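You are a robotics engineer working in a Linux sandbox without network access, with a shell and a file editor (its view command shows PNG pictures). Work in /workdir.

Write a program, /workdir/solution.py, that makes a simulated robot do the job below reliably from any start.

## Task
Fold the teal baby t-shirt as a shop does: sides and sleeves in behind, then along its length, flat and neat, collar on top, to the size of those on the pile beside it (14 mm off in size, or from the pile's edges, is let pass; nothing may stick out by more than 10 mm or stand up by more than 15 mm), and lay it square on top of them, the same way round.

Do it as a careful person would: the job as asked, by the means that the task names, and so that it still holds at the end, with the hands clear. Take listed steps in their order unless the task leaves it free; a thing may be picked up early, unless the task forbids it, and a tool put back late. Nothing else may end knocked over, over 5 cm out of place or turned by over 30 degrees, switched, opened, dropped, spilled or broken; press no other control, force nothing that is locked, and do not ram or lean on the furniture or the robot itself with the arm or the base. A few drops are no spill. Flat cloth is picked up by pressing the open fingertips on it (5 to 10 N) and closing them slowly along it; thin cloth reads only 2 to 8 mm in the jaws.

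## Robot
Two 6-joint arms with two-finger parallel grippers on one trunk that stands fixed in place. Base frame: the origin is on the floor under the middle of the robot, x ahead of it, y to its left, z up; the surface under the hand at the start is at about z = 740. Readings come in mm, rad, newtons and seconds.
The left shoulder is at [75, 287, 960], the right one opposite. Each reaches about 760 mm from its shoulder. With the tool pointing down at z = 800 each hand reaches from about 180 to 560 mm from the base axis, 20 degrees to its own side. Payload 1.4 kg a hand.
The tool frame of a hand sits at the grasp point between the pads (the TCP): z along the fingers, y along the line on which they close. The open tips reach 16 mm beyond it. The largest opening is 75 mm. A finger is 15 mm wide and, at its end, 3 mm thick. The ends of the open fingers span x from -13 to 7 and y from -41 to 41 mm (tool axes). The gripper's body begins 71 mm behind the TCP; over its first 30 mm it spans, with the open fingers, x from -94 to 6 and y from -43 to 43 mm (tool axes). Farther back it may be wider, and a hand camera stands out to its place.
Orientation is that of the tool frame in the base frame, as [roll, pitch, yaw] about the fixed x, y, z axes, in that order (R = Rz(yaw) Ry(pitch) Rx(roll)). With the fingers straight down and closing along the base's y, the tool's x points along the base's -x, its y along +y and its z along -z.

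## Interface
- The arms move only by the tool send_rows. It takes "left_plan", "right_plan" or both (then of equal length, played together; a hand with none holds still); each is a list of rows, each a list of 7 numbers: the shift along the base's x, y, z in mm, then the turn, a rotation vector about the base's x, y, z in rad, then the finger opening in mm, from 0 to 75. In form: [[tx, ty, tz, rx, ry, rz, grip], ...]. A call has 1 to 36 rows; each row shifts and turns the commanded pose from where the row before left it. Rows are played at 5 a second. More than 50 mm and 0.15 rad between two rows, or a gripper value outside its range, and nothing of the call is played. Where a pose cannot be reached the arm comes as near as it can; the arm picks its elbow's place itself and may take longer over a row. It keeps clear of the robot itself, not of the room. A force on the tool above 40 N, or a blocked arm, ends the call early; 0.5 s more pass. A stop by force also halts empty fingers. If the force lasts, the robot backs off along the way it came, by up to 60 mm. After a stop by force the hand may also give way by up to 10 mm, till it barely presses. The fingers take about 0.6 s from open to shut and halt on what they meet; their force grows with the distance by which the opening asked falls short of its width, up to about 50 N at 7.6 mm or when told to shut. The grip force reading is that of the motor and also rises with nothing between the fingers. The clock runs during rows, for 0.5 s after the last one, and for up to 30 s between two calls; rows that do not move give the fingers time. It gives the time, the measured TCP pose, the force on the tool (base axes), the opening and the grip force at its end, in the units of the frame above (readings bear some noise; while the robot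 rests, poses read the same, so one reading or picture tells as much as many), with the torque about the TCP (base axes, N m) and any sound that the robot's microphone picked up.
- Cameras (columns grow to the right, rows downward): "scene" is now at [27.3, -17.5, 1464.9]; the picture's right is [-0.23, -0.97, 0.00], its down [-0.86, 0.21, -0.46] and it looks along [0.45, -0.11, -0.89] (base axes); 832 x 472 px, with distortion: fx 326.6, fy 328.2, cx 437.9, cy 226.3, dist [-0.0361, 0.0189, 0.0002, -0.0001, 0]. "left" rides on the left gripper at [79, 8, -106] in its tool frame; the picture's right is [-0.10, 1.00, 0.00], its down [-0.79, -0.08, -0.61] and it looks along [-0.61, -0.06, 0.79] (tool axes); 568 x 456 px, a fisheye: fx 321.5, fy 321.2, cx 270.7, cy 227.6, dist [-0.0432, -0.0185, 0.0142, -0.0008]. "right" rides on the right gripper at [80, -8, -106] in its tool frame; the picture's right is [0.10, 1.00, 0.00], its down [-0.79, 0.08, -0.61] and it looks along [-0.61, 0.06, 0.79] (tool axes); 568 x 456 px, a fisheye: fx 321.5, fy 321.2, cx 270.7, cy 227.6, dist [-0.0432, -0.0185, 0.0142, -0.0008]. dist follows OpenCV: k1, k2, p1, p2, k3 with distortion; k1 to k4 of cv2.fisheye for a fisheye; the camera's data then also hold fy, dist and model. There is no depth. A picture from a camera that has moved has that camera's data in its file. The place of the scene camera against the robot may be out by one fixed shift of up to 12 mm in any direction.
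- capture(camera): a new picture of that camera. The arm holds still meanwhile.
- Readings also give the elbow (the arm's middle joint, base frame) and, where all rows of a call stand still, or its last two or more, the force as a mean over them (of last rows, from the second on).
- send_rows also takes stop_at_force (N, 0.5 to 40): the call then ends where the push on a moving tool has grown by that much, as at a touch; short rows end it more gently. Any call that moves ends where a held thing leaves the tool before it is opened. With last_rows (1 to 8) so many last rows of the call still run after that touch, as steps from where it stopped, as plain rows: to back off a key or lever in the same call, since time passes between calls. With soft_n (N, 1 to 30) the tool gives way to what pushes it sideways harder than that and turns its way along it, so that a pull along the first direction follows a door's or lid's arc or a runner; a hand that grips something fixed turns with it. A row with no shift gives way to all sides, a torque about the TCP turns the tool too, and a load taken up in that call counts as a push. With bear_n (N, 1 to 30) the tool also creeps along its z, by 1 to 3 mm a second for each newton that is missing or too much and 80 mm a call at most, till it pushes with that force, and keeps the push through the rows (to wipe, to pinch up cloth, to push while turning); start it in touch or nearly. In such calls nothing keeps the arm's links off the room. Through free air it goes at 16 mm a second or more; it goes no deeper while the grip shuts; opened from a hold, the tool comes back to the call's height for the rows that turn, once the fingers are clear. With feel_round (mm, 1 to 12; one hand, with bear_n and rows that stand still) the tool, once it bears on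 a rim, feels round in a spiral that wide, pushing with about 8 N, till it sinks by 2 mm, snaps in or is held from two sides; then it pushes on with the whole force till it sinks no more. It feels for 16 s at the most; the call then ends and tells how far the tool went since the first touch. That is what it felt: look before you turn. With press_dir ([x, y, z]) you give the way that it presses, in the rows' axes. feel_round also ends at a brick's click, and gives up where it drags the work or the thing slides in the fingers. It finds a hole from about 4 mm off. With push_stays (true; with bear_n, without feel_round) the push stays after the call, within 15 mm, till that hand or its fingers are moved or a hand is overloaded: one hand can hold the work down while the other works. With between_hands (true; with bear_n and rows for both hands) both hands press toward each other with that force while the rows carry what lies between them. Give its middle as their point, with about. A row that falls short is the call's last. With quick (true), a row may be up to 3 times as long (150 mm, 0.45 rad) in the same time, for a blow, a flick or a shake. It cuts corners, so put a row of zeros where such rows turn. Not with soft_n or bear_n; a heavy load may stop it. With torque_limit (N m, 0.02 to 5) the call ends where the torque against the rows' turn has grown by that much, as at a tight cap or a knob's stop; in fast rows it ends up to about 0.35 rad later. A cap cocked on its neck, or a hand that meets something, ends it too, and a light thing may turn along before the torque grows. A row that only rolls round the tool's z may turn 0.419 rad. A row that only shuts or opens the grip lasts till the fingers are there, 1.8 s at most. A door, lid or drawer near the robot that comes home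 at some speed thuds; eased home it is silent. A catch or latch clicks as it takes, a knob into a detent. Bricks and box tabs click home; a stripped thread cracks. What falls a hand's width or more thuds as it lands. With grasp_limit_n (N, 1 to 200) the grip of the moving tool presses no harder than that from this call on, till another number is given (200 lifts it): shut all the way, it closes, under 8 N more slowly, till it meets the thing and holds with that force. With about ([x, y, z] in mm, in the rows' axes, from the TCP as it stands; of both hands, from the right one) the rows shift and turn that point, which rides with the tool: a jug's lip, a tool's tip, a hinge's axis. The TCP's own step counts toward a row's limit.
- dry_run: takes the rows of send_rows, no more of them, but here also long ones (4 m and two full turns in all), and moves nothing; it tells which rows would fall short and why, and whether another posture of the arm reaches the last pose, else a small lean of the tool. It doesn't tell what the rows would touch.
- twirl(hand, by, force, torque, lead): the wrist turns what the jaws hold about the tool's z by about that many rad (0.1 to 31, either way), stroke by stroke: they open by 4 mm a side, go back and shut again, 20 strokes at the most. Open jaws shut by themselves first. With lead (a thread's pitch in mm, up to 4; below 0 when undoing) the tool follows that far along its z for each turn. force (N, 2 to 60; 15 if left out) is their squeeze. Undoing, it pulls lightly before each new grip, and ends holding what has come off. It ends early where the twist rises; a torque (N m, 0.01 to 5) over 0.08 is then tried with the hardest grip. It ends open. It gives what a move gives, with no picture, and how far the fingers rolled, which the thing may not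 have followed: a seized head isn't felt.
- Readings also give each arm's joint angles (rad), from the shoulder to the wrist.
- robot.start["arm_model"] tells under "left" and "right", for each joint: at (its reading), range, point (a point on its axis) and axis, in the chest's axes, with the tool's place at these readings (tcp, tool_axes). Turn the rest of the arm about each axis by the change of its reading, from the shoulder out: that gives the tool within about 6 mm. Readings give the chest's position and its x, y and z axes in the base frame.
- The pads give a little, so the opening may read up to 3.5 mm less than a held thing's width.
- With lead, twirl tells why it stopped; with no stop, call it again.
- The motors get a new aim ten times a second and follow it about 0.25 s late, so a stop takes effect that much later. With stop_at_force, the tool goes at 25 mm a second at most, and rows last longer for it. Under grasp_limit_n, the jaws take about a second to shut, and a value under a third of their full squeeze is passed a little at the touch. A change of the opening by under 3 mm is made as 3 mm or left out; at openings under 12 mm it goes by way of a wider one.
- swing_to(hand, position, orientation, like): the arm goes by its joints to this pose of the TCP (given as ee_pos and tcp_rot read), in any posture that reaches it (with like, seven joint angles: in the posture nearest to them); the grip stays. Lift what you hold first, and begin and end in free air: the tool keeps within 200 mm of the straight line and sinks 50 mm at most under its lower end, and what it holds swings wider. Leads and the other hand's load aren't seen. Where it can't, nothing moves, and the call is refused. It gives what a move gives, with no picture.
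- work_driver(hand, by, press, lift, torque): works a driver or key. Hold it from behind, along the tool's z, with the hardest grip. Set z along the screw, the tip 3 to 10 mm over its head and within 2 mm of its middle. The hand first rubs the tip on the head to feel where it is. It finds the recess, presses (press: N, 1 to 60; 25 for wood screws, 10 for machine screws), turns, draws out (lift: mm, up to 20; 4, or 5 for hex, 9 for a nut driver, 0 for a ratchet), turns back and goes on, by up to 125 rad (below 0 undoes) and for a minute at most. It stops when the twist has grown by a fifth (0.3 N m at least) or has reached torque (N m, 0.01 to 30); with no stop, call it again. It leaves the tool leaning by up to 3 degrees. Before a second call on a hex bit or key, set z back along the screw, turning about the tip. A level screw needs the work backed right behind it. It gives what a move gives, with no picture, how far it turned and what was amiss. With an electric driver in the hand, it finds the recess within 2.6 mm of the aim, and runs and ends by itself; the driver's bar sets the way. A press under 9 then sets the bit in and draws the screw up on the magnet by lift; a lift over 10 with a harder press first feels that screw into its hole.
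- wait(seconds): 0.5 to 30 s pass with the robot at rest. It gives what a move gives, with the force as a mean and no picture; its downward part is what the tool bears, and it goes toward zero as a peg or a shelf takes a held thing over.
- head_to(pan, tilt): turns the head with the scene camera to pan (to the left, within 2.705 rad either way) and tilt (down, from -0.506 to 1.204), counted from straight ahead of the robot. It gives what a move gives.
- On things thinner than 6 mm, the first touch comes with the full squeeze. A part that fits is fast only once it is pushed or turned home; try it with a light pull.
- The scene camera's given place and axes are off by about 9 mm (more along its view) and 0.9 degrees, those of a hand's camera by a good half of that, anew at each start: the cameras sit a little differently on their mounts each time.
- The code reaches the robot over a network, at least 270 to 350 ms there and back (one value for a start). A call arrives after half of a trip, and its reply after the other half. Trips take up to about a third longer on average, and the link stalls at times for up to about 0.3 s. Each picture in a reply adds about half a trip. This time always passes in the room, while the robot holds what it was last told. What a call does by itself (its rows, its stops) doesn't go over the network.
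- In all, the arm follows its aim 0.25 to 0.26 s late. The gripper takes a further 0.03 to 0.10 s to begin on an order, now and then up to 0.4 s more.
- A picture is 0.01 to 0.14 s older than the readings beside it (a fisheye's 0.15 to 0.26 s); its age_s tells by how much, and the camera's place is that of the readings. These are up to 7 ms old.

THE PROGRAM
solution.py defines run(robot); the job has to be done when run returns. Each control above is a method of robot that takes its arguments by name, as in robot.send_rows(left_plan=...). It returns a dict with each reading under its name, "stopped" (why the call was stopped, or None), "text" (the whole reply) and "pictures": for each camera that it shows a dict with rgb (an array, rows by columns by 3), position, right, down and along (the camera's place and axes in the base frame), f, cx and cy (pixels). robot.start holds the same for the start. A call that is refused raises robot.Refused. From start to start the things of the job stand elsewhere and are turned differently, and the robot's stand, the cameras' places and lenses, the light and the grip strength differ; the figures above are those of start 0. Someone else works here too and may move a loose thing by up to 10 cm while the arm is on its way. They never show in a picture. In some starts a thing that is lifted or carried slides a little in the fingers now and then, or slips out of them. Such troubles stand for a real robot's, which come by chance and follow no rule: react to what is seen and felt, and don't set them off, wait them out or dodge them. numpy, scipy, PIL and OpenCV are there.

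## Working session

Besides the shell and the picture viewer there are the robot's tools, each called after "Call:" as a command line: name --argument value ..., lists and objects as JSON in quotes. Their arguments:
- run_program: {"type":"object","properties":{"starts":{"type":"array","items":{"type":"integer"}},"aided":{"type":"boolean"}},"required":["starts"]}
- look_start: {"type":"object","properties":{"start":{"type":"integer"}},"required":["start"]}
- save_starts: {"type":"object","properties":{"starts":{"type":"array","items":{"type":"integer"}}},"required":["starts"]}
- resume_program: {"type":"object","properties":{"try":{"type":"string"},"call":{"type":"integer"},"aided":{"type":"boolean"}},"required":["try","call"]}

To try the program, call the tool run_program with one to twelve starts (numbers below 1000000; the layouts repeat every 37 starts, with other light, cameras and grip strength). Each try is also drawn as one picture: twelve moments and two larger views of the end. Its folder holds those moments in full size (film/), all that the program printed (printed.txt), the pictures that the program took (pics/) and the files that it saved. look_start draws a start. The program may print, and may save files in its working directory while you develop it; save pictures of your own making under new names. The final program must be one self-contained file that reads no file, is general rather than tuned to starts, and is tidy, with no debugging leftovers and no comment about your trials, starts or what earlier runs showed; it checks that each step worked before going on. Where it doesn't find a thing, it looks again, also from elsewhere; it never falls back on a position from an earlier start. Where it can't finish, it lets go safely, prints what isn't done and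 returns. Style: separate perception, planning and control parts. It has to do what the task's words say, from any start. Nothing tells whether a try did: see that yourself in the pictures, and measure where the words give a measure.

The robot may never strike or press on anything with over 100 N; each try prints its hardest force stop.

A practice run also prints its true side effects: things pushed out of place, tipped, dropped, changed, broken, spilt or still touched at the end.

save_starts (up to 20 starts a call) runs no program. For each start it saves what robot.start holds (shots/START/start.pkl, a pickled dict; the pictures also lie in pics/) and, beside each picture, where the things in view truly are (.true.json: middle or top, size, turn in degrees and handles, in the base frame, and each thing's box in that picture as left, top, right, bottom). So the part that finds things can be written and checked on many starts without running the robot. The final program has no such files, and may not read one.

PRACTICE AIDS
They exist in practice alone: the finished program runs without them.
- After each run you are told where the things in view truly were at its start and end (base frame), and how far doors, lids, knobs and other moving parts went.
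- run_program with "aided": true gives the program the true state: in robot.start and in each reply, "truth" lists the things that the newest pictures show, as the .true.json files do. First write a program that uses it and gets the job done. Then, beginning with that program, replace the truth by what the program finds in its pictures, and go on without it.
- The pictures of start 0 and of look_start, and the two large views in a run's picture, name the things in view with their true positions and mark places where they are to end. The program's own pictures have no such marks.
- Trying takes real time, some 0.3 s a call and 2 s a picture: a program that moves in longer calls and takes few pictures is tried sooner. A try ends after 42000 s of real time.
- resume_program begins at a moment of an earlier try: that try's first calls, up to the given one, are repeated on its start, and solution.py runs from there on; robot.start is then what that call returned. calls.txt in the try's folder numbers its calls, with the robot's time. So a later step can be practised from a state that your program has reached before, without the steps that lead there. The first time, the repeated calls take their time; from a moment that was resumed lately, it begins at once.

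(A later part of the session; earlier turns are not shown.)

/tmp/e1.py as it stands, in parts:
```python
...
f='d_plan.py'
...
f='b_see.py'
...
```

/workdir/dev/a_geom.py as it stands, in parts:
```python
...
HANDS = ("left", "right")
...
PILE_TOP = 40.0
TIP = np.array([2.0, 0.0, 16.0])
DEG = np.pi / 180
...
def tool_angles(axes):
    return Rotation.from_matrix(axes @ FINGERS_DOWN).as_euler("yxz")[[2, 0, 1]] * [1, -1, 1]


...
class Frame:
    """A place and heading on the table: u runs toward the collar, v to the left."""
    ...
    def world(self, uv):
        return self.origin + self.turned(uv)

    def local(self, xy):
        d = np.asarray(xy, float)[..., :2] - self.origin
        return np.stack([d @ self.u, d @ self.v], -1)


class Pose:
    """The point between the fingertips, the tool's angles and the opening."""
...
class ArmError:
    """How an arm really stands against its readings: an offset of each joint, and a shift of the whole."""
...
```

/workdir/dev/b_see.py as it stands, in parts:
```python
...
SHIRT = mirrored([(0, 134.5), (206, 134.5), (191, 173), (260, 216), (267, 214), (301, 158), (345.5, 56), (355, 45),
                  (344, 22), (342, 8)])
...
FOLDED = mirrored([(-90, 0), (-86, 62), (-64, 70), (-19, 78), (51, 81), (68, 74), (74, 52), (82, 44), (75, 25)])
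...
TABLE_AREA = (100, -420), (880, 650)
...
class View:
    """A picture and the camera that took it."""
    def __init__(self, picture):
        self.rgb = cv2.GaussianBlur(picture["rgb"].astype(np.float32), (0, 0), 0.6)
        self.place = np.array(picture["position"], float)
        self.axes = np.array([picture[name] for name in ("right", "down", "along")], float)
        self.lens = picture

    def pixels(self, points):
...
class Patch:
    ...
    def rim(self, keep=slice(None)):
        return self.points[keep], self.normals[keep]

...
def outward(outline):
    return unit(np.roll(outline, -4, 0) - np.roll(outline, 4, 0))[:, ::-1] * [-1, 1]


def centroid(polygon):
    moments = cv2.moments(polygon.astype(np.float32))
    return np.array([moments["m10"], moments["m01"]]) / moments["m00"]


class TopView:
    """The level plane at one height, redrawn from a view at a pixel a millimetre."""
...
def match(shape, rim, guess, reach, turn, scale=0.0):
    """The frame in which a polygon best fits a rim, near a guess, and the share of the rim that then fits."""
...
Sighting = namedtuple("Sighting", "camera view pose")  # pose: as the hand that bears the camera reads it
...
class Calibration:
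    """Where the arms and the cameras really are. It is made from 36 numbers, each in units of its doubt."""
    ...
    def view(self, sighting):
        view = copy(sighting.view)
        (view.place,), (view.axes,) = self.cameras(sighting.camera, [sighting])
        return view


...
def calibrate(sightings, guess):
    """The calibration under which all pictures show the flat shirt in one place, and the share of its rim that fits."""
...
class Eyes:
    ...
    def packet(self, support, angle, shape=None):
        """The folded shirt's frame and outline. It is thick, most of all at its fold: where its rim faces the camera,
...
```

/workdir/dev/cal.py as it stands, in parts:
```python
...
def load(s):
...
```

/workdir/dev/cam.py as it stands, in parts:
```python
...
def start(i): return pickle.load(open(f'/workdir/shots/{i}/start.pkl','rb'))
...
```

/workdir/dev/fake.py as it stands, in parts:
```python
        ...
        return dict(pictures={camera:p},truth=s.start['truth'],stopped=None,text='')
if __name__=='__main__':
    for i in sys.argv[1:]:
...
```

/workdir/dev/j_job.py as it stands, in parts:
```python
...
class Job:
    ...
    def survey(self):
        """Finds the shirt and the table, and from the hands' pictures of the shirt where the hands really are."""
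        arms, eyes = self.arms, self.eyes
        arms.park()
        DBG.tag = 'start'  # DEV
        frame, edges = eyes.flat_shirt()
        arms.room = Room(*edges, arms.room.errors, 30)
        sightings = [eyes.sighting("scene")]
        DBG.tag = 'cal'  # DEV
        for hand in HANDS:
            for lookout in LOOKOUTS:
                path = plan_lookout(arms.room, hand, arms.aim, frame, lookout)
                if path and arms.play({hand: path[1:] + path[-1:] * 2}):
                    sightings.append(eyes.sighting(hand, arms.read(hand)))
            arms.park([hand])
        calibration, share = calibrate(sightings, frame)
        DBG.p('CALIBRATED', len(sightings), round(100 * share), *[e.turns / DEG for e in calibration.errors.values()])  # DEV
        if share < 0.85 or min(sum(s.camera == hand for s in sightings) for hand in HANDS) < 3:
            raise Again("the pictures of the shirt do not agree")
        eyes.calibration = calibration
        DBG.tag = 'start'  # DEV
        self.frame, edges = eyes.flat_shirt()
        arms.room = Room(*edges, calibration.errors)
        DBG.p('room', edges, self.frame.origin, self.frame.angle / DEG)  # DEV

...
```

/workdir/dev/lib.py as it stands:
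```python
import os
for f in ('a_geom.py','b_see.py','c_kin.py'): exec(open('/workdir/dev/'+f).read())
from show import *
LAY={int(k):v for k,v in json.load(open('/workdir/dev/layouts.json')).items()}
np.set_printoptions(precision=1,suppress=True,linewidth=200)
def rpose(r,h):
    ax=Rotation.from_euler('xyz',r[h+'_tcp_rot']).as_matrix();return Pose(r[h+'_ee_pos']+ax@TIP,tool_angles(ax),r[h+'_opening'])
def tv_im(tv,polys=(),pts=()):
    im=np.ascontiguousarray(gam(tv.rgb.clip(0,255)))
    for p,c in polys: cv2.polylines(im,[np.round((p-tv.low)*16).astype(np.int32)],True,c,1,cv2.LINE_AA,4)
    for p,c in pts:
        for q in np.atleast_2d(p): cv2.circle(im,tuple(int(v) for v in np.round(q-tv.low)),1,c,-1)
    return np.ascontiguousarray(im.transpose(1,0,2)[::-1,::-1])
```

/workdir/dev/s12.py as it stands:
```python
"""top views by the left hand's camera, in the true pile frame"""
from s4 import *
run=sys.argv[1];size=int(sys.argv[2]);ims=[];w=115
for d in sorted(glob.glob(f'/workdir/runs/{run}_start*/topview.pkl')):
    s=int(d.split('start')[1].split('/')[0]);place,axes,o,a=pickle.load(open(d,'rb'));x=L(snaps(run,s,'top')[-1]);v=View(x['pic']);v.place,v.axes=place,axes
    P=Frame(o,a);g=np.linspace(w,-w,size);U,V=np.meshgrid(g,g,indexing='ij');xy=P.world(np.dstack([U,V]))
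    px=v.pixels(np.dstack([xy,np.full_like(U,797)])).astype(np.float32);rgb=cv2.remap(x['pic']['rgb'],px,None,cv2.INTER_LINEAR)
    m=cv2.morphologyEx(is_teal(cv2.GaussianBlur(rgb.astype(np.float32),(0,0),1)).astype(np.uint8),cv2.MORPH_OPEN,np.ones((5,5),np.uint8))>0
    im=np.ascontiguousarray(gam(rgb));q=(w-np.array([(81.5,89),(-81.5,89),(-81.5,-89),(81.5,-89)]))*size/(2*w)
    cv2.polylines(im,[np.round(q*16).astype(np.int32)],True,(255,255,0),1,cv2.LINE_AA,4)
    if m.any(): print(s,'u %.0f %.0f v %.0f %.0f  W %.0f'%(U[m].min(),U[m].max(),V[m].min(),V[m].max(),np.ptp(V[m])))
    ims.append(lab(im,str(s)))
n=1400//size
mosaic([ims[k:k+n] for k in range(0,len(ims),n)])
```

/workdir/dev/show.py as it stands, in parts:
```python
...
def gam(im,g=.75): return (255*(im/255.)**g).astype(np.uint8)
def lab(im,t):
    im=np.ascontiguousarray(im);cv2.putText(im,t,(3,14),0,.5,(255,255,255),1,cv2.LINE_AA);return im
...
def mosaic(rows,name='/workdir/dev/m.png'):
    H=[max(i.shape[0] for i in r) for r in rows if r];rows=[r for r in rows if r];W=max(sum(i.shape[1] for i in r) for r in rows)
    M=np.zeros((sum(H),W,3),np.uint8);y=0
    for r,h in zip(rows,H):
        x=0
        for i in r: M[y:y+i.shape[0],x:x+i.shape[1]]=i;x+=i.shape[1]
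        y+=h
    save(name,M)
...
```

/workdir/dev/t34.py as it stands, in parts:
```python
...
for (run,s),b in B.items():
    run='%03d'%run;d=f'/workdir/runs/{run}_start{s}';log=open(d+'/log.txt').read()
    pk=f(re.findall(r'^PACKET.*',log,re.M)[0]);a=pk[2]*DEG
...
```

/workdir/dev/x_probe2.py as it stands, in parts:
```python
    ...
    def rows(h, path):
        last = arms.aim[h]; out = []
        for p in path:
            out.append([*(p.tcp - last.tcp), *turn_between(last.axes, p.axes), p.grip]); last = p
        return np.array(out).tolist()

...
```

```bash
cd /workdir/dev; cat e_ctl.py
```

```text
# ----------------------------------------------------------------------------------------------------- control

class Arms:
    """Plays paths of real poses. command: what the robot was last told, in terms of its own readings."""

    def __init__(self, robot):
        self.robot, self.reading = robot, robot.start
        self.room = Room(900, -600, Calibration().errors)
        self.command = {h: self.read(h) for h in HANDS}
        DBG.arms = self  # DEV

    def real(self, hand, pose):
        return convert(self.room.errors[hand].real, [pose])[0]

    @property
    def aim(self):
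        return {h: self.real(h, pose) for h, pose in self.command.items()}

    def read(self, hand):
        axes = Rotation.from_euler("xyz", self.reading[hand + "_tcp_rot"]).as_matrix()
        return Pose(self.reading[hand + "_ee_pos"] + axes @ TIP, tool_angles(axes), min(75.0, self.opening(hand)))

    def reached(self, hand):
        return self.real(hand, self.read(hand))

    def opening(self, hand):
        return float(self.reading[hand + "_opening"])

    def plan(self, moves, step=42.0, hover=0.0):
        return DBG.spare(self.room, plan_moves(self.room, moves, step, hover, self.aim))  # DEV
        return plan_moves(self.room, moves, step, hover, self.aim)

    def route(self, goals, starts=None):
        """Free paths to these poses, clear of the room and of the other arm."""
        paths = self.plan({h: Move((starts or self.aim)[h], goal, roam=45.0) for h, goal in goals.items()})
        return {h: path[1:] for h, path in paths.items()}

    def play(self, paths, **options):
        """True if all rows were played; otherwise the aims are set to where the hands are: after a stop, both."""
        dense = {h: [self.aim[h]] for h in paths}
        for k in range(max(len(path) for path in paths.values())):
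            goals = {h: path[min(k, len(path) - 1)] for h, path in paths.items()}
            count = max(len(line(dense[h][-1], goal)) for h, goal in goals.items())
            for h, goal in goals.items():
                dense[h] += line(dense[h][-1], goal, least=count)
        told = {h: [self.command[h]] + convert(self.room.errors[h].read, path[1:]) for h, path in dense.items()}
        rows = {h: [[*(b.tcp - a.tcp), *turn_between(a.axes, b.axes), float(np.clip(b.grip, 0, 75))]
                    for a, b in zip(path, path[1:])] for h, path in told.items()}
        for first in range(0, len(next(iter(rows.values()))), 36):
            plans = {h + "_plan": np.array(r[first:first + 36]).tolist() for h, r in rows.items()}
            self.reading = self.robot.send_rows(**plans, **options)
            for h, path in told.items():
                self.command[h] = path[min(first + 36, len(path) - 1)]
            DBG.call(self, dense, options)  # DEV
            if self.reading["stopped"] or "out of reach" in self.reading["text"]:
                for h in HANDS if self.reading["stopped"] else paths:
                    self.command[h] = self.read(h).moved(grip=self.command[h].grip)
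                return False
        return True

    def move(self, paths):
        if not self.play(paths):
            raise Again("a hand was stopped on its way")

    def bear(self, paths, force):
        """Plays the paths with the fingertips pressing down."""
        played = self.play(paths, bear_n=force, press_dir=[0, 0, -1])
        for h in paths:
            self.command[h] = self.command[h].moved((self.read(h).tip[2] - 6 * played - self.command[h].tip[2]) * UP)
        return played

    def park(self, hands=HANDS):
        self.move(self.route({h: PARK[h] for h in hands}))

    def back_off(self):
        """Opens the hands where they are and takes them out of the way."""
        low = [h for h in HANDS if self.aim[h].tip[2] < TABLE_Z + 150]
        self.play({h: [self.aim[h].moved(6 * UP, max(self.aim[h].grip, 24))] * 3 for h in HANDS})
        if low:
            self.play({h: line(self.aim[h], self.aim[h].moved(45 * UP), 15) for h in low})
        self.play(self.route(PARK))

    def hover(self, poses, height):
        way = self.route({h: p.moved((height + 16) * UP) for h, p in poses.items()})
        self.move({h: way[h] + [p.moved(height * UP)] for h, p in poses.items()})

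    def touch(self, hand, pose):
        """Feels down for the table, on which the hand should stand in this pose, and sets its known height right.
        A hand that leans far skids rather than presses; then it is set down anew, more lightly."""
        force = 9 if pose.angles[1] > 31 * DEG and abs(pose.angles[2]) < 15 * DEG else 12
        for _ in range(3):
            start = self.aim[hand]
            met = not self.play({hand: line(start, pose.moved(-18 * UP), 1.5)}, stop_at_force=force)
            off = self.reached(hand).tip - pose.tip
            DBG.p('touch', hand, met, off[2], 'skid', np.hypot(*off[:2]), force)  # DEV
            if not met or np.hypot(*off[:2]) > 9:
                self.move({hand: [self.aim[hand].moved(z * UP) for z in (20, 45, 40)]})
                self.command[hand] = self.read(hand).moved(grip=pose.grip)
                self.move({hand: [pose.moved(z * UP) for z in (20, 15, 12, 10)]})
                force = 6
            elif start.tip[2] - self.aim[hand].tip[2] > 2:
                self.room.errors[hand].shift -= np.clip(off[2], -8, 8) * UP
                return

    def pinch(self, grabs):
        """Sets the open fingertips on the cloth, presses, and closes them along it."""
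        closing = {h: grab.closing() for h, grab in grabs.items()}
        self.move({h: [poses[0].moved(z * UP) for z in (20, 15, 12, 10)] for h, poses in closing.items()})
        for hand, poses in closing.items():
            self.touch(hand, poses[0])
        paths = {h: poses[:1] * 3 + poses + [poses[-1].moved(0.3 * grabs[h].inward)] for h, poses in closing.items()}
        force = max(grab.cloth.force for grab in grabs.values())
        if not self.bear(paths, force):
            rest = {h: [p for p in path if p.grip <= self.opening(h)] + path[-1:] for h, path in paths.items()}
            self.bear(rest, force)

    def carry(self, paths, no_return=0.7):
        """Moves held cloth. If a hold is lost before that share of the way is done, the cloth is laid back."""
        if self.play({h: path[1:] + path[-1:] for h, path in paths.items()}):
            if all(self.opening(h) > 0.5 for h in paths):
                return
        hand, path = next(iter(paths.items()))
        done = int(np.argmin([np.linalg.norm(p.tip - self.aim[hand].tip) for p in path]))
        DBG.p('CARRY STOPPED', done, len(path))  # DEV
        if done >= no_return * len(path):
            self.play({h: path[done:] for h, path in paths.items()})
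            return
        self.play({h: path[done::-1] for h, path in paths.items()})
        raise Again("the cloth slipped out of the fingers")

    def settle(self, hands):
        """The soft joints stop short of their aim: it is set on by as much."""
        lags = {h: self.aim[h].tip - self.reached(h).tip for h in hands}
        paths = {h: [self.aim[h].moved(lag.clip(-10, 10))] * 2 for h, lag in lags.items() if np.linalg.norm(lag) > 4}
        if paths:
            self.play(paths)

    def release(self, grabs, opening, out):
        steps = {h: release_moves(grab, self.aim[h], opening, out) for h, grab in grabs.items()}
        away = self.plan({h: move for h, (_, move) in steps.items()}, 14)
        way = self.route({h: PARK[h] for h in grabs}, {h: away[h][-1] for h in grabs})
        if not self.play({h: steps[h][0] + away[h][1:] + way[h] for h in grabs}):
            self.back_off()

    def press_along(self, tracks, force):
        """Sets the fingertips on the cloth, takes it along the tracks and rises from it."""
        paths = self.plan(tracks, 13, 40)
        way = self.route({h: path[0].moved(50 * UP) for h, path in paths.items()})
        self.move({h: way[h] + [path[0].moved(z * UP) for z in (30, 15, 5)] for h, path in paths.items()})
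        self.bear({h: path[:1] * 5 + path[1:] + path[-1:] for h, path in paths.items()}, force)
        self.move({h: [self.aim[h].moved(z * UP) for z in (25, 50)] for h in paths})
```

```bash
cd /workdir/dev; cat > s18.py <<'EOF'
"""offline replay of an unaided run: calibration and final top view"""
from lib import *
import sys,glob,pickle
def replay(run,s):
    d=f'/workdir/runs/{run}_start{s}';cache=f'{d}/replay.pkl'
    st=start(s);files=sorted(glob.glob(d+'/pics/*.png'));files=[f for f in files if not f.split('/')[-1].startswith('000')]
    mount={}
    for h in HANDS:
        p=st['pictures'][h];R=Rotation.from_euler('xyz',st[h+'_tcp_rot']).as_matrix()
        mount[h]=(R.T@(np.array(p['position'])-st[h+'_ee_pos']),np.array([p[n] for n in('right','down','along')])@R)
    def sight(f):
        c=f.split('_')[-1][:-4];p=load(f);v=View(p)
        if c=='scene': return Sighting(c,v,None)
        R=np.linalg.solve(v.axes,mount[c][1]);R=Rotation.from_matrix(R).as_matrix();tcp=v.place-R@mount[c][0]
        return Sighting(c,v,Pose(tcp+R@TIP,tool_angles(R),60))
    k=next(i for i,f in enumerate(files) if i>3 and 'scene' in f)
    S=[sight(f) for f in files[1:k]]
    if os.path.exists(cache): x=pickle.load(open(cache,'rb'));cal=Calibration();cal.mounts=x[0];cal.errors={h:ArmError(h,*e) for h,e in x[1].items()}
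    else:
        patch=TopView(S[0].view,*TABLE_AREA,2).patch(is_teal)
        fr=match(SHIRT,patch.rim(),Frame(patch.centre-centroid(SHIRT),0),30,0.6,0.2).frame
        cal,share=calibrate(S,fr);pickle.dump((cal.mounts,{h:(e.turns,e.shift) for h,e in cal.errors.items()}),open(cache,'wb'))
    return cal,files[k:],sight
def findpile(cal,sg):
    o=TopView(cal.view(sg),*TABLE_AREA,PILE_TOP-8).patch(is_yellow).outline
    return match(FOLDED,(o,outward(o)),Frame(centroid(o),0),10,0.8).frame
def draw(v,P,z,size,w=115,label=''):
    g=np.linspace(w,-w,size);U,V=np.meshgrid(g,g,indexing='ij');xy=P.world(np.dstack([U,V]))
    px=v.pixels(np.dstack([xy,np.full_like(U,z)])).astype(np.float32);rgb=cv2.remap(v.lens['rgb'],px,None,cv2.INTER_LINEAR)
    im=np.ascontiguousarray(gam(rgb));q=(w-np.array([(81.5,89),(-81.5,89),(-81.5,-89),(81.5,-89)]))*size/(2*w)
    cv2.polylines(im,[np.round(q*16).astype(np.int32)],True,(255,255,0),1,cv2.LINE_AA,4)
    return lab(im,label)
if __name__=='__main__':
    run=sys.argv[1];size=int(sys.argv[2]);ims=[]
    for s in map(int,sys.argv[3:]):
        cal,files,sight=replay(run,s)
        P=findpile(cal,sight(files[0]));v=cal.view(sight(files[-1]))
        out=''
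        for z in (8,):
            o=P.local(TopView(v,P.origin-180,P.origin+180,PILE_TOP+z).patch(is_teal).outline);out+=' low %s high %s size %s'%(o.min(0).round(),o.max(0).round(),np.ptp(o,axis=0).round())
        print(s,len(files),P.origin.round(),round(P.angle/DEG-90),out,'cam',P.local(v.place).round(),round(v.place[2]),flush=True)
        ims.append(draw(v,P,792,size,label=str(s)))
    n=1400//size;mosaic([ims[k:k+n] for k in range(0,len(ims),n)])
EOF
export OMP_NUM_THREADS=1; grep -n "class ArmError" -A14 c_kin.py; time python3 s18.py 038 340 $(seq 222 233)
```

```text
222 25 [491. 306.] -97  low [-79. -82.] high [101.  89.] size [180. 171.] cam [-116.   12.] 1078
223 27 [379. 387.] -116  low [-81. -75.] high [103.  98.] size [184. 173.] cam [-115.   11.] 1096
224 27 [391. 292.] -68  low [-91. -87.] high [87. 80.] size [178. 167.] cam [-107.    8.] 1092
225 26 [378. 340.] -94  low [-83. -78.] high [101.  95.] size [184. 173.] cam [-103.    4.] 1090
226 26 [349. 312.] -74  low [-85. -80.] high [96. 97.] size [181. 177.] cam [-111.   14.] 1091
227 28 [508. 473.] -78  low [-91. -89.] high [88. 73.] size [179. 162.] cam [-156.    9.] 1080
228 24 [415. 397.] -57  low [-85. -97.] high [97. 74.] size [182. 171.] cam [-97.   9.] 1086
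229 24 [385. 425.] -93  low [-84. -86.] high [90. 75.] size [174. 161.] cam [-106.    2.] 1082
230 25 [362. 410.] -88  low [-80. -81.] high [94. 88.] size [173. 168.] cam [-96.   5.] 1090
231 27 [411. 354.] -61  low [-77. -78.] high [101.  78.] size [179. 156.] cam [-108.    7.] 1085
232 26 [335. 403.] -75  low [-85. -77.] high [94. 93.] size [179. 171.] cam [-103.    2.] 1084
233 27 [304. 364.] -105  low [-85. -84.] high [93. 89.] size [179. 173.] cam [-95.   1.] 1092
real	1m5.310s
user	0m44.954s
sys	0m5.618s
```

View /workdir/dev/m.png

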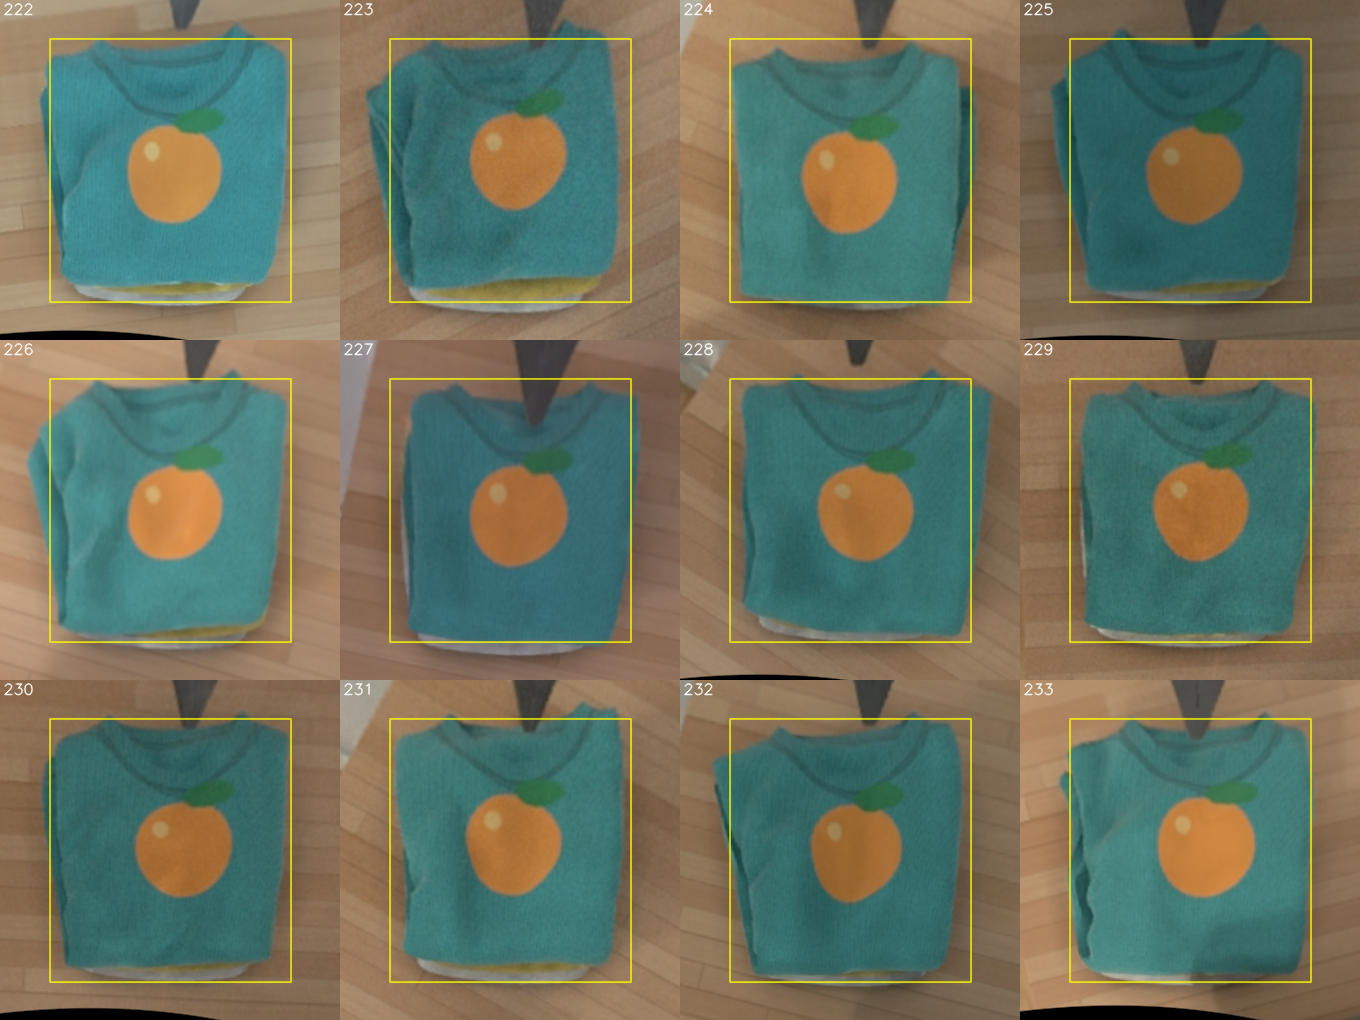

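```bash
cd /workdir/dev; cat t35.py; for s in $(ls -d ../runs/037_start* | sed 's/.*start//'); do echo -n "$s "; grep -hE "FINAL|HOLDING|^HEM|PACKET" ../runs/037_start$s/log.txt | tr '\n' ';' | cut -c1-420; echo; done
```

```text
"""first-look heading against the planned lean and yaw"""
from s4 import *
import re
f=lambda s:np.array([float(x) for x in re.findall(r'-?\d+\.?\d*',s)])
def st(fn):
    x=L(fn);P=pframe(x);t=teal(x);c=P.local(np.array(t['corners'])[:,:2]);n=P.local(t['neck'][:2]);m=P.local(t['centre'][:2])
    o=np.argsort(c[:,0]);near=c[o[:2]]
    return np.array([*m,np.arctan2(*(n-near.mean(0))[::-1])/DEG])
R=[]
for run in sys.argv[1:]:
  for d in sorted(glob.glob(f'/workdir/runs/{run}_start*')):
    if not os.path.isdir(d): continue
    s=int(d.split('start')[1]);log=open(d+'/log.txt').read()
    try:
        ang=[np.array(x.split(),float) for x in re.findall(r'\[([^\]]*)\]',re.findall(r'^ROLL.*',log,re.M)[-1])]
        a=st([x for x in snaps(run,s,'flipheld') if 'scene' in x][0]);A=f(re.findall(r'^ASTRAY.*',log,re.M)[-1])
    except Exception: continue
    R.append([int(run),s,ang[-1][1]-ang[0][1],ang[-1][1],ang[-1][0],ang[-1][2],A[0],A[2],*a])
R=np.array(R)
for run in np.unique(R[:,0]): print(run,R[R[:,0]==run,2:].mean(0).round(1),R[R[:,0]==run,2:].std(0).round(1))
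for col,name in ((10,'angle'),(8,'u'),(9,'v')):
    X={'1':1+0*R[:,0],'leanon':R[:,2]-7,'lean':R[:,3]-21,'yaw':R[:,4],'tilt':R[:,5]+58,'Au':R[:,6],'Aang':R[:,7]};y=R[:,col]
    A=np.stack(list(X.values()),1);c=np.linalg.lstsq(A,y,rcond=None)[0];r=y-A@c;se=np.sqrt(np.diag(np.linalg.inv(A.T@A))*(r@r)/(len(y)-len(c)))
    print(name,' '.join('%s %.2f(%.2f)'%z for z in zip(X,c,se)),'rms %.1f of %.1f'%(r.std(),y.std()))
151 PACKET [447.2   4.3] -0.6 [174.2 160.9];PACKET [447.8   4. ] 0.0 [174.  159.8];HOLDING [-2.1  5. ] -6.0 [-14.5  58. ] 6.3;HOLDING [-2.7  4. ] -5.5 [-18.2  56. ] 6.3;HOLDING [-2.9  2.9] -5.2 [-20.7  54. ] 6.3;FINAL [-91.9 -76. ] [87.7 86.9] off 5.5;

165 PACKET [446.6   2.1] -4.8 [176.3 157.5];PACKET [446.4   2.5] -5.1 [176.3 157.4];HOLDING [2.5 2.9] -7.2 [-14.4  55.1] 6.3;HOLDING [0.5 2.2] -5.0 [-24.2  53.1] 6.3;HOLDING [-1.8  1.9] -2.5 [-29.6  51.1] 6.3;FINAL [-90.9 -83.6] [92.  86.9] off 7.5;

167 PACKET [447.2  60.4] 3.2 [175.3 172.7];PACKET [447.3  60.4] 3.2 [175.1 172.7];HOLDING [-4.6 -5. ] -10.0 [-14.6  60.3] 6.2;HOLDING [-7.8 -2.4] -7.5 [-21.9  62.8] 6.2;HOLDING [-8.3 -1.7] -7.2 [-22.6  62.8] 6.2;FINAL [-89.1 -92.7] [90.2 92.6] off 22.3;

168 PACKET [447.5  41.9] 1.6 [173.2 150.5];PACKET [447.2  41.9] 1.3 [173.3 149.7];HOLDING [-3.8  0.9] -2.5 [-14.4  53.9] 6.3;FINAL [-84.6 -92.7] [91.1 77.3] off 11.2;

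169 PACKET [446.6 -43.6] 5.7 [173.9 151.7];PACKET [447.  -43.4] 5.5 [174.8 151.6];HOLDING [1.5 1.2] -6.2 [-14.3  51.3] 6.8;HOLDING [-1.3  0. ] -3.4 [-21.8  49.3] 6.8;FINAL [-89.  -83.9] [88.9 79. ] off 2.5;

173 PACKET [450.1  -5.7] 1.8 [176.  157.8];PACKET [448.8  -4. ] -0.0 [175.9 157.5];HOLDING [-2.2  1. ] -7.7 [-14.4  54.6] 6.3;HOLDING [-4.1  0.4] -6.5 [-19.8  52.6] 6.3;HOLDING [-4.7 -0. ] -5.6 [-21.8  50.6] 6.3;FINAL [-90.7 -87.1] [90.7 77.4] off 5.6;

176 PACKET [445.5  -3. ] 2.1 [174.  151.2];PACKET [445.8  -3. ] 2.0 [173.2 151.3];HOLDING [1.4 0.7] -1.8 [-14.3  52.5] 6.3;FINAL [-82.3 -80.1] [98.  77.2] off 9.0;

179 PACKET [442.5 -57.3] 7.3 [174.9 148.6];PACKET [442.5 -57.2] 7.3 [175.  148.7];HOLDING [ 3.7 -4.5] -8.9 [-14.3  52.5] 6.5;HOLDING [-1.5 -0.9] -2.6 [-27.9  53.6] 6.5;FINAL [-89.6 -83.2] [90.6 86.3] off 6.4;

180 PACKET [448.8  13.6] 2.7 [177.7 151.8];PACKET [448.9  13.6] 2.7 [177.5 151.9];HOLDING [ 0.5 -1.3] -5.9 [-14.3  52.4] 5.0;HOLDING [-1.2 -0.8] -3.6 [-20.8  51.9] 5.0;FINAL [-85.2 -85.2] [91.3 86.8] off 9.0;

182 PACKET [450.7 -62. ] 5.9 [177.4 146.8];PACKET [451.2 -61.7] 5.9 [178.  147.1];HOLDING [-3.5 -0.9] -7.0 [-14.3  51.2] 6.3;HOLDING [-4.3 -1.3] -6.9 [-17.3  50.4] 6.3;HOLDING [-4.6 -1.2] -6.7 [-19.3  49.7] 6.3;FINAL [-93.7 -88.5] [88.8 78. ] off 7.0;

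183 PACKET [445.3 -54.8] -0.0 [170.9 144.5];PACKET [445.3 -54.8] -0.0 [170.9 144.5];HOLDING [ 2.  -3.4] -3.0 [-14.2  48.5] 6.6;FINAL [-84.6 -84.5] [98.7 82. ] off 9.7;

184 PACKET [455.7  71.5] -1.9 [170.1 166.1];PACKET [456.3  70.2] 0.0 [170.9 165.6];HOLDING [-3.3 -3. ] -11.7 [-14.4  55. ] 6.4;HOLDING [-6.9 -0.8] -6.1 [-23.5  54.5] 6.4;HOLDING [-6.8 -1.6] -5.9 [-22.3  53.1] 6.4;FINAL [-90.  -91.4] [84.8 77.1] off 9.9;
```

```bash
cd /workdir/dev; cat > s19.py <<'EOF'
"""offline: hem held, packet, held on pile, laid"""
from s18 import *
class Fake(Eyes):
    def __init__(s,cal): s.calibration=cal;s.last_seen={}
    def sighting(s,c,p=None): return s.sg
class D:
    def p(s,*a): pass
DBG=D()
def stages(run,s):
    cal,files,sight=replay(run,s);E=Fake(cal);P=findpile(cal,sight(files[0]))
    sc=[f for f in files if 'scene' in f];info=[]
    for f in sc:
        p=TopView(cal.view(sight(f)),*TABLE_AREA,8).patch(is_teal)
        info.append((p.centre,np.ptp(p.outline,axis=0),len(p.points)/len(p.outline),p.face_up) if p else None)
    up=[i for i,x in enumerate(info) if x and np.linalg.norm(x[0]-P.origin)<70]
    k=next(i for i,x in enumerate(info) if i>10 and x and x[1].max()<215 and x[2]>.85 and np.linalg.norm(info[i+1][0]-x[0])<2 and np.linalg.norm(info[i+2][0]-x[0])<2)
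    return cal,sight,E,P,sc,k,up
if __name__=='__main__':
    run=sys.argv[1];size=int(sys.argv[2]);rows=[]
    for s in map(int,sys.argv[3:]):
        cal,sight,E,P,sc,k,up=stages(run,s)
        num=lambda f:int(f.split('/')[-1][:3])
        E.sg=sight(sc[k]);F,shape=E.packet(0,0)
        E.sg=sight(sc[up[0]-2]);F2,shape2=E.packet(0,P.angle);G=Frame(P.world([5,-190]),P.angle)
        print(s,'gap',num(sc[k])-num(sc[k-1]),'packet',np.ptp(shape,axis=0).round(),'beside',np.ptp(shape2,axis=0).round(),G.local(F2.origin).round(),round((F2.angle-P.angle)/DEG,1),'looks',len(up)-1,flush=True)
        V=lambda i:cal.view(sight(sc[i]))
        files=sorted(glob.glob(f'/workdir/runs/{run}_start{s}/pics/*left.png'))
        rows.append([draw(V(k-1),F,752,size,label=str(s)),draw(V(k),F,752,size),draw(V(up[0]-2),G,752,size),draw(V(up[0]),P,792,size),draw(V(up[-2]),P,792,size),draw(V(up[-1]),P,792,size),draw(cal.view(sight(files[-1])),P,792,size)])
    mosaic(rows)
EOF
export OMP_NUM_THREADS=1; time python3 s19.py 038 200 222 223 224 225 226 227; cp m.png m1.png;  python3 s19.py 038 200 228 229 230 231 232 233; cp m.png m2.png
```

```text
222 gap 6 packet [171. 153.] beside [171. 153.] [ 1. -7.] 0.4 looks 2
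223 gap 2 packet [180. 159.] beside [186. 164.] [ 1. -6.] -0.9 looks 3
224 gap 5 packet [178. 149.] beside [178. 152.] [ 0. -6.] 1.1 looks 3
225 gap 2 packet [170. 152.] beside [173. 153.] [-0. -7.] 0.3 looks 2
226 gap 2 packet [175. 154.] beside [176. 154.] [ 1. -6.] 0.8 looks 2
227 gap 5 packet [180. 151.] beside [180. 155.] [-4. -1.] 1.9 looks 2
228 gap 6 packet [181. 152.] beside [177. 155.] [ 4. -6.] 2.0 looks 1
229 gap 2 packet [182. 156.] beside [183. 161.] [-2. -4.] 1.5 looks 1
230 gap 2 packet [175. 155.] beside [176. 158.] [-2. -2.] -0.3 looks 1
231 gap 3 packet [175. 157.] beside [175. 160.] [ 6. -8.] 0.8 looks 2
232 gap 6 packet [181. 158.] beside [184. 157.] [-2. -5.] 0.6 looks 2
233 gap 2 packet [180. 159.] beside [186. 162.] [-5.  0.] 3.0 looks 2
real	0m55.770s
user	0m32.896s
sys	0m5.638s
```

View /workdir/dev/m1.png

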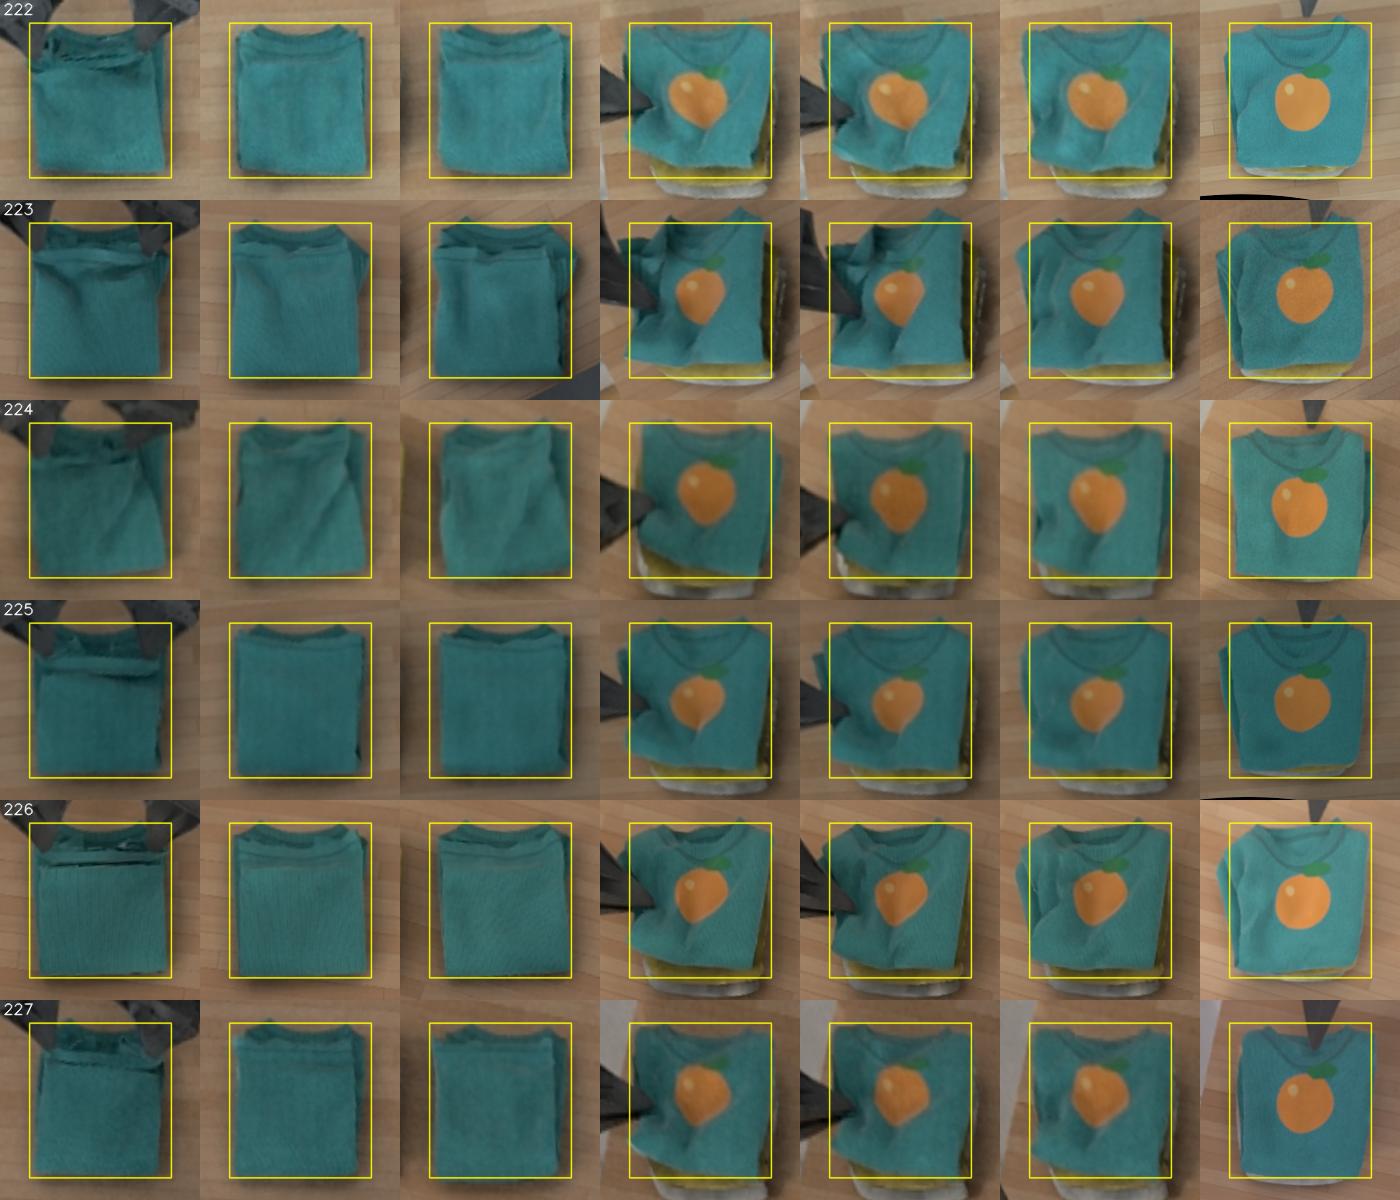

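View /workdir/dev/m2.png

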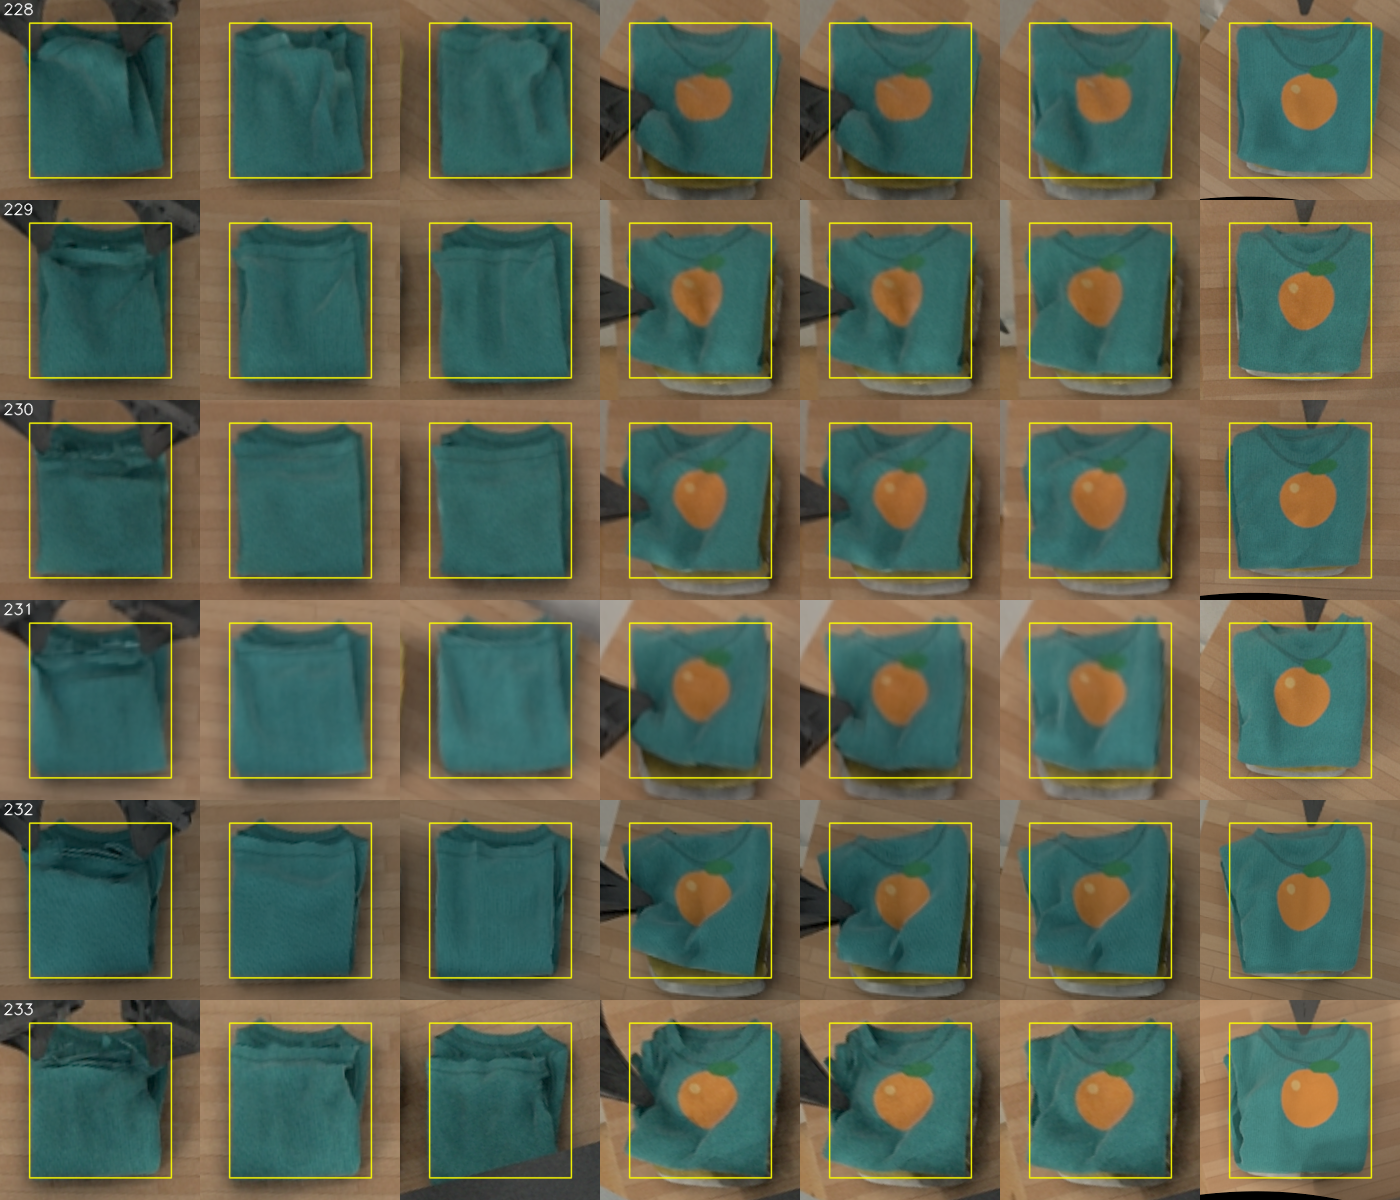

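```bash
cd /workdir/dev; export OMP_NUM_THREADS=1; python3 s12.py 037 230; cp m.png m1.png; python3 s12.py 036 230; cp m.png m2.png; python3 -c "
import cv2,numpy as np
a,b=cv2.imread('m1.png'),cv2.imread('m2.png');w=max(a.shape[1],b.shape[1]);p=lambda x:np.pad(x,((0,0),(0,w-x.shape[1]),(0,0)));cv2.imwrite('m.png',np.vstack([p(a),p(b)]))"; for r in 036 037; do for d in ../runs/${r}_start*/; do echo -n "$(basename $d) "; grep -hE "^PILE|^ROLL|LIFTED" $d/log.txt | tail -3 | tr '\n' ';' | sed 's/\. / /g;s/\.\]/]/g;s/  */ /g'| cut -c1-220; echo; done; done; cat t33.py
```

```text
151 u -92 81 v -73 84  W 157
165 u -91 85 v -80 84  W 164
167 u -89 83 v -89 90  W 179
168 u -84 84 v -89 75  W 164
169 u -89 82 v -80 76  W 156
173 u -90 84 v -84 75  W 159
176 u -82 91 v -77 74  W 151
179 u -90 83 v -80 83  W 163
180 u -85 84 v -82 84  W 166
182 u -93 82 v -85 75  W 160
183 u -84 92 v -81 79  W 160
184 u -90 78 v -88 75  W 163
111 u -87 90 v -79 90  W 169
117 u -80 86 v -69 86  W 155
118 u -79 88 v -80 86  W 166
124 u -84 88 v -85 77  W 162
125 u -90 83 v -82 78  W 160
127 u -84 82 v -83 85  W 168
128 u -94 84 v -73 90  W 163
133 u -88 90 v -77 97  W 174
134 u -82 89 v -81 90  W 171
135 u -89 84 v -88 83  W 171
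140 u -92 86 v -84 96  W 180
146 u -82 94 v -65 93  W 158
036_start111 PILE [492 307.1] -7.6;ROLL 20 [ 0 14 25] [ 0 21 -32] [ 0 21 -46] [ 0 21 -58] 151.1;LIFTED 6.7 6.3;

036_start117 PILE [414.7 399 ] 32.8;ROLL 20 [-1 34 25] [ 0 46 -31] [ 0 46 -46] [ 0 46 -58] 144.7;LIFTED 7.5 7.0;

036_start118 PILE [384.8 424.1] -2.9;ROLL 20 [ 0 20 25] [ -0 28 -30] [ 0 28 -44] [ 1 27 -55] 159.0;LIFTED 7.8 7.0;

036_start124 PILE [380.9 373 ] 2.1;ROLL 20 [ 2 14 25] [ 0 21 -32] [ 0 21 -46] [ 0 21 -58] 158.2;LIFTED 7.0 6.4;

036_start125 PILE [468 322.5] 11.4;ROLL 20 [-1 30 25] [ -0 41 -32] [ 0 41 -46] [ 0 41 -58] 151.6;LIFTED 6.7 6.3;

036_start127 PILE [490.5 456.6] -19.6;ROLL 20 [-0 39 25] [ 0 51 -29] [ 1 51 -41] [ 5 49 -50] 154.2;LIFTED 6.5 6.5;

036_start128 PILE [359 354.2] 24.5;ROLL 20 [ 1 14 24] [ 0 21 -27] [ 1 21 -39] [ 7 15 -46] 148.7;LIFTED 7.2 6.7;

036_start133 PILE [380.7 299.1] -20.7;ROLL 20 [ 3 -0 25] [ 0 4 -24] [ 0 4 -34] [ 1 4 -39] 150.4;LIFTED 7.7 7.0;

036_start134 PILE [439.2 405 ] -10.4;ROLL 20 [ 3 21 25] [ 0 30 -29] [ 0 30 -42] [ 1 30 -51] 149.4;LIFTED 7.5 7.0;

036_start135 PILE [457.6 474.5] 5.8;ROLL 20 [ 4 20 25] [ -0 28 -31] [ 0 28 -44] [ 0 28 -56] 166.9;LIFTED 6.5 4.8;

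036_start140 PILE [434.3 356.9] -6.8;ROLL 19 [ 0 16 20] [ 0 23 -30] [ 0 23 -45] [ 0 23 -57] 142.4;LIFTED 6.0 5.7;

036_start146 PILE [311.2 283.8] -23.7;ROLL 20 [ -4 -15 24] [ 0 -12 -24] [ -1 -11 -33] [ -4 -7 -38] 152.1;LIFTED 6.9 6.6;

037_start151 PILE [378.3 340.2] -3.8;ROLL 21 [ 0 14 25] [ -0 21 -29] [ 0 21 -43] [ 0 21 -58] 161.1;LIFTED 7.0 6.5;

037_start165 PILE [359.4 355.3] 24.6;ROLL 20 [-1 11 23] [ 0 18 -32] [ -1 18 -45] [ -6 18 -57] 155.1;LIFTED 6.7 6.3;

037_start167 PILE [332.3 423.6] -0.6;ROLL 21 [-0 20 25] [ -0 29 -28] [ -0 29 -43] [ 0 28 -57] 165.8;LIFTED 6.8 6.2;

037_start168 PILE [431.1 353.4] 12.4;ROLL 20 [ 1 16 25] [ 0 24 -31] [ 0 24 -46] [ 0 24 -58] 152.7;LIFTED 6.8 6.4;

037_start169 PILE [352.8 329.9] 5.6;ROLL 20 [-0 14 25] [ 0 21 -31] [ 0 21 -45] [ 0 21 -58] 147.5;LIFTED 7.5 6.8;

037_start173 PILE [398.2 333.6] 19.8;ROLL 20 [ 0 25 25] [ 0 35 -32] [ 0 35 -46] [ 0 35 -58] 154.3;LIFTED 6.6 6.3;

037_start176 PILE [342.8 346.9] -2.8;ROLL 20 [ 0 14 25] [ 0 21 -31] [ 0 21 -45] [ 0 21 -58] 149.9;LIFTED 7.0 6.5;

037_start179 PILE [428.1 322.8] -4.3;ROLL 20 [ 1 14 25] [ 0 21 -31] [ 0 21 -45] [ 0 21 -58] 149.9;LIFTED 7.0 6.5;

037_start180 PILE [379 341.3] 22.2;ROLL 20 [-1 19 25] [ 0 28 -30] [ 0 28 -43] [ 1 26 -54] 149.8;LIFTED 6.1 5.2;

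037_start182 PILE [401.5 293.6] 15.1;ROLL 20 [-2 27 25] [ 0 37 -31] [ 0 37 -45] [ 0 37 -58] 147.3;LIFTED 6.8 6.4;

037_start183 PILE [310.3 284.1] -23.7;ROLL 20 [ -4 -15 24] [ 0 -12 -24] [ -0 -12 -34] [ -3 -9 -39] 141.9;LIFTED 7.0 6.6;

037_start184 PILE [429.2 387.4] 3.9;ROLL 20 [-1 14 25] [ 0 21 -31] [ 0 21 -46] [ 0 21 -58] 155.0;LIFTED 6.8 6.4;

"""what squaring does: true centre and heading at each look"""
from s4 import *
import re
f=lambda s:np.array([float(x) for x in re.findall(r'-?\d+\.?\d*',s)])
def st(fn):
    x=L(fn);P=pframe(x);t=teal(x);c=P.local(np.array(t['corners'])[:,:2]);n=P.local(t['neck'][:2]);m=P.local(t['centre'][:2])
    o=np.argsort(c[:,0]);near=c[o[:2]];near=near[np.argsort(near[:,1])]
    return np.array([*m,np.arctan2(*(n-near.mean(0))[::-1])/DEG,np.arctan2(*(n-m)[::-1])/DEG,-np.arctan2(*(near[1]-near[0]))/DEG,t['top_z']])
R=[]
for run in sys.argv[1:]:
  for d in sorted(glob.glob(f'/workdir/runs/{run}_start*')):
    if not os.path.isdir(d): continue
    s=int(d.split('start')[1]);log=open(d+'/log.txt').read()
    H=[f(l)[:3] for l in log.split('\n') if l.startswith('HOLDING')]
    fl=[x for x in snaps(run,s,'flipheld') if 'scene' in x];la=[x for x in snaps(run,s,'laid') if 'scene' in x]
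    try: a,b,c=st(fl[0]),st(fl[-1]),st(la[-1])
    except Exception: continue
    R.append([int(run),s,len(H),*H[0],*a[:5],*b[:5],*c])
    print('%d %3d n%d seen %4.0f %4.0f %4.0f | first %4.0f %3.0f a %3.0f %3.0f %3.0f | last %4.0f %3.0f a %3.0f %3.0f %3.0f | end %4.0f %3.0f a %3.0f %3.0f %3.0f top %d'%tuple(R[-1]))
R=np.array(R)
for n in (1,2,3): print(n,(R[:,2]==n).sum(),R[R[:,2]==n,3:].mean(0).round(1))
```

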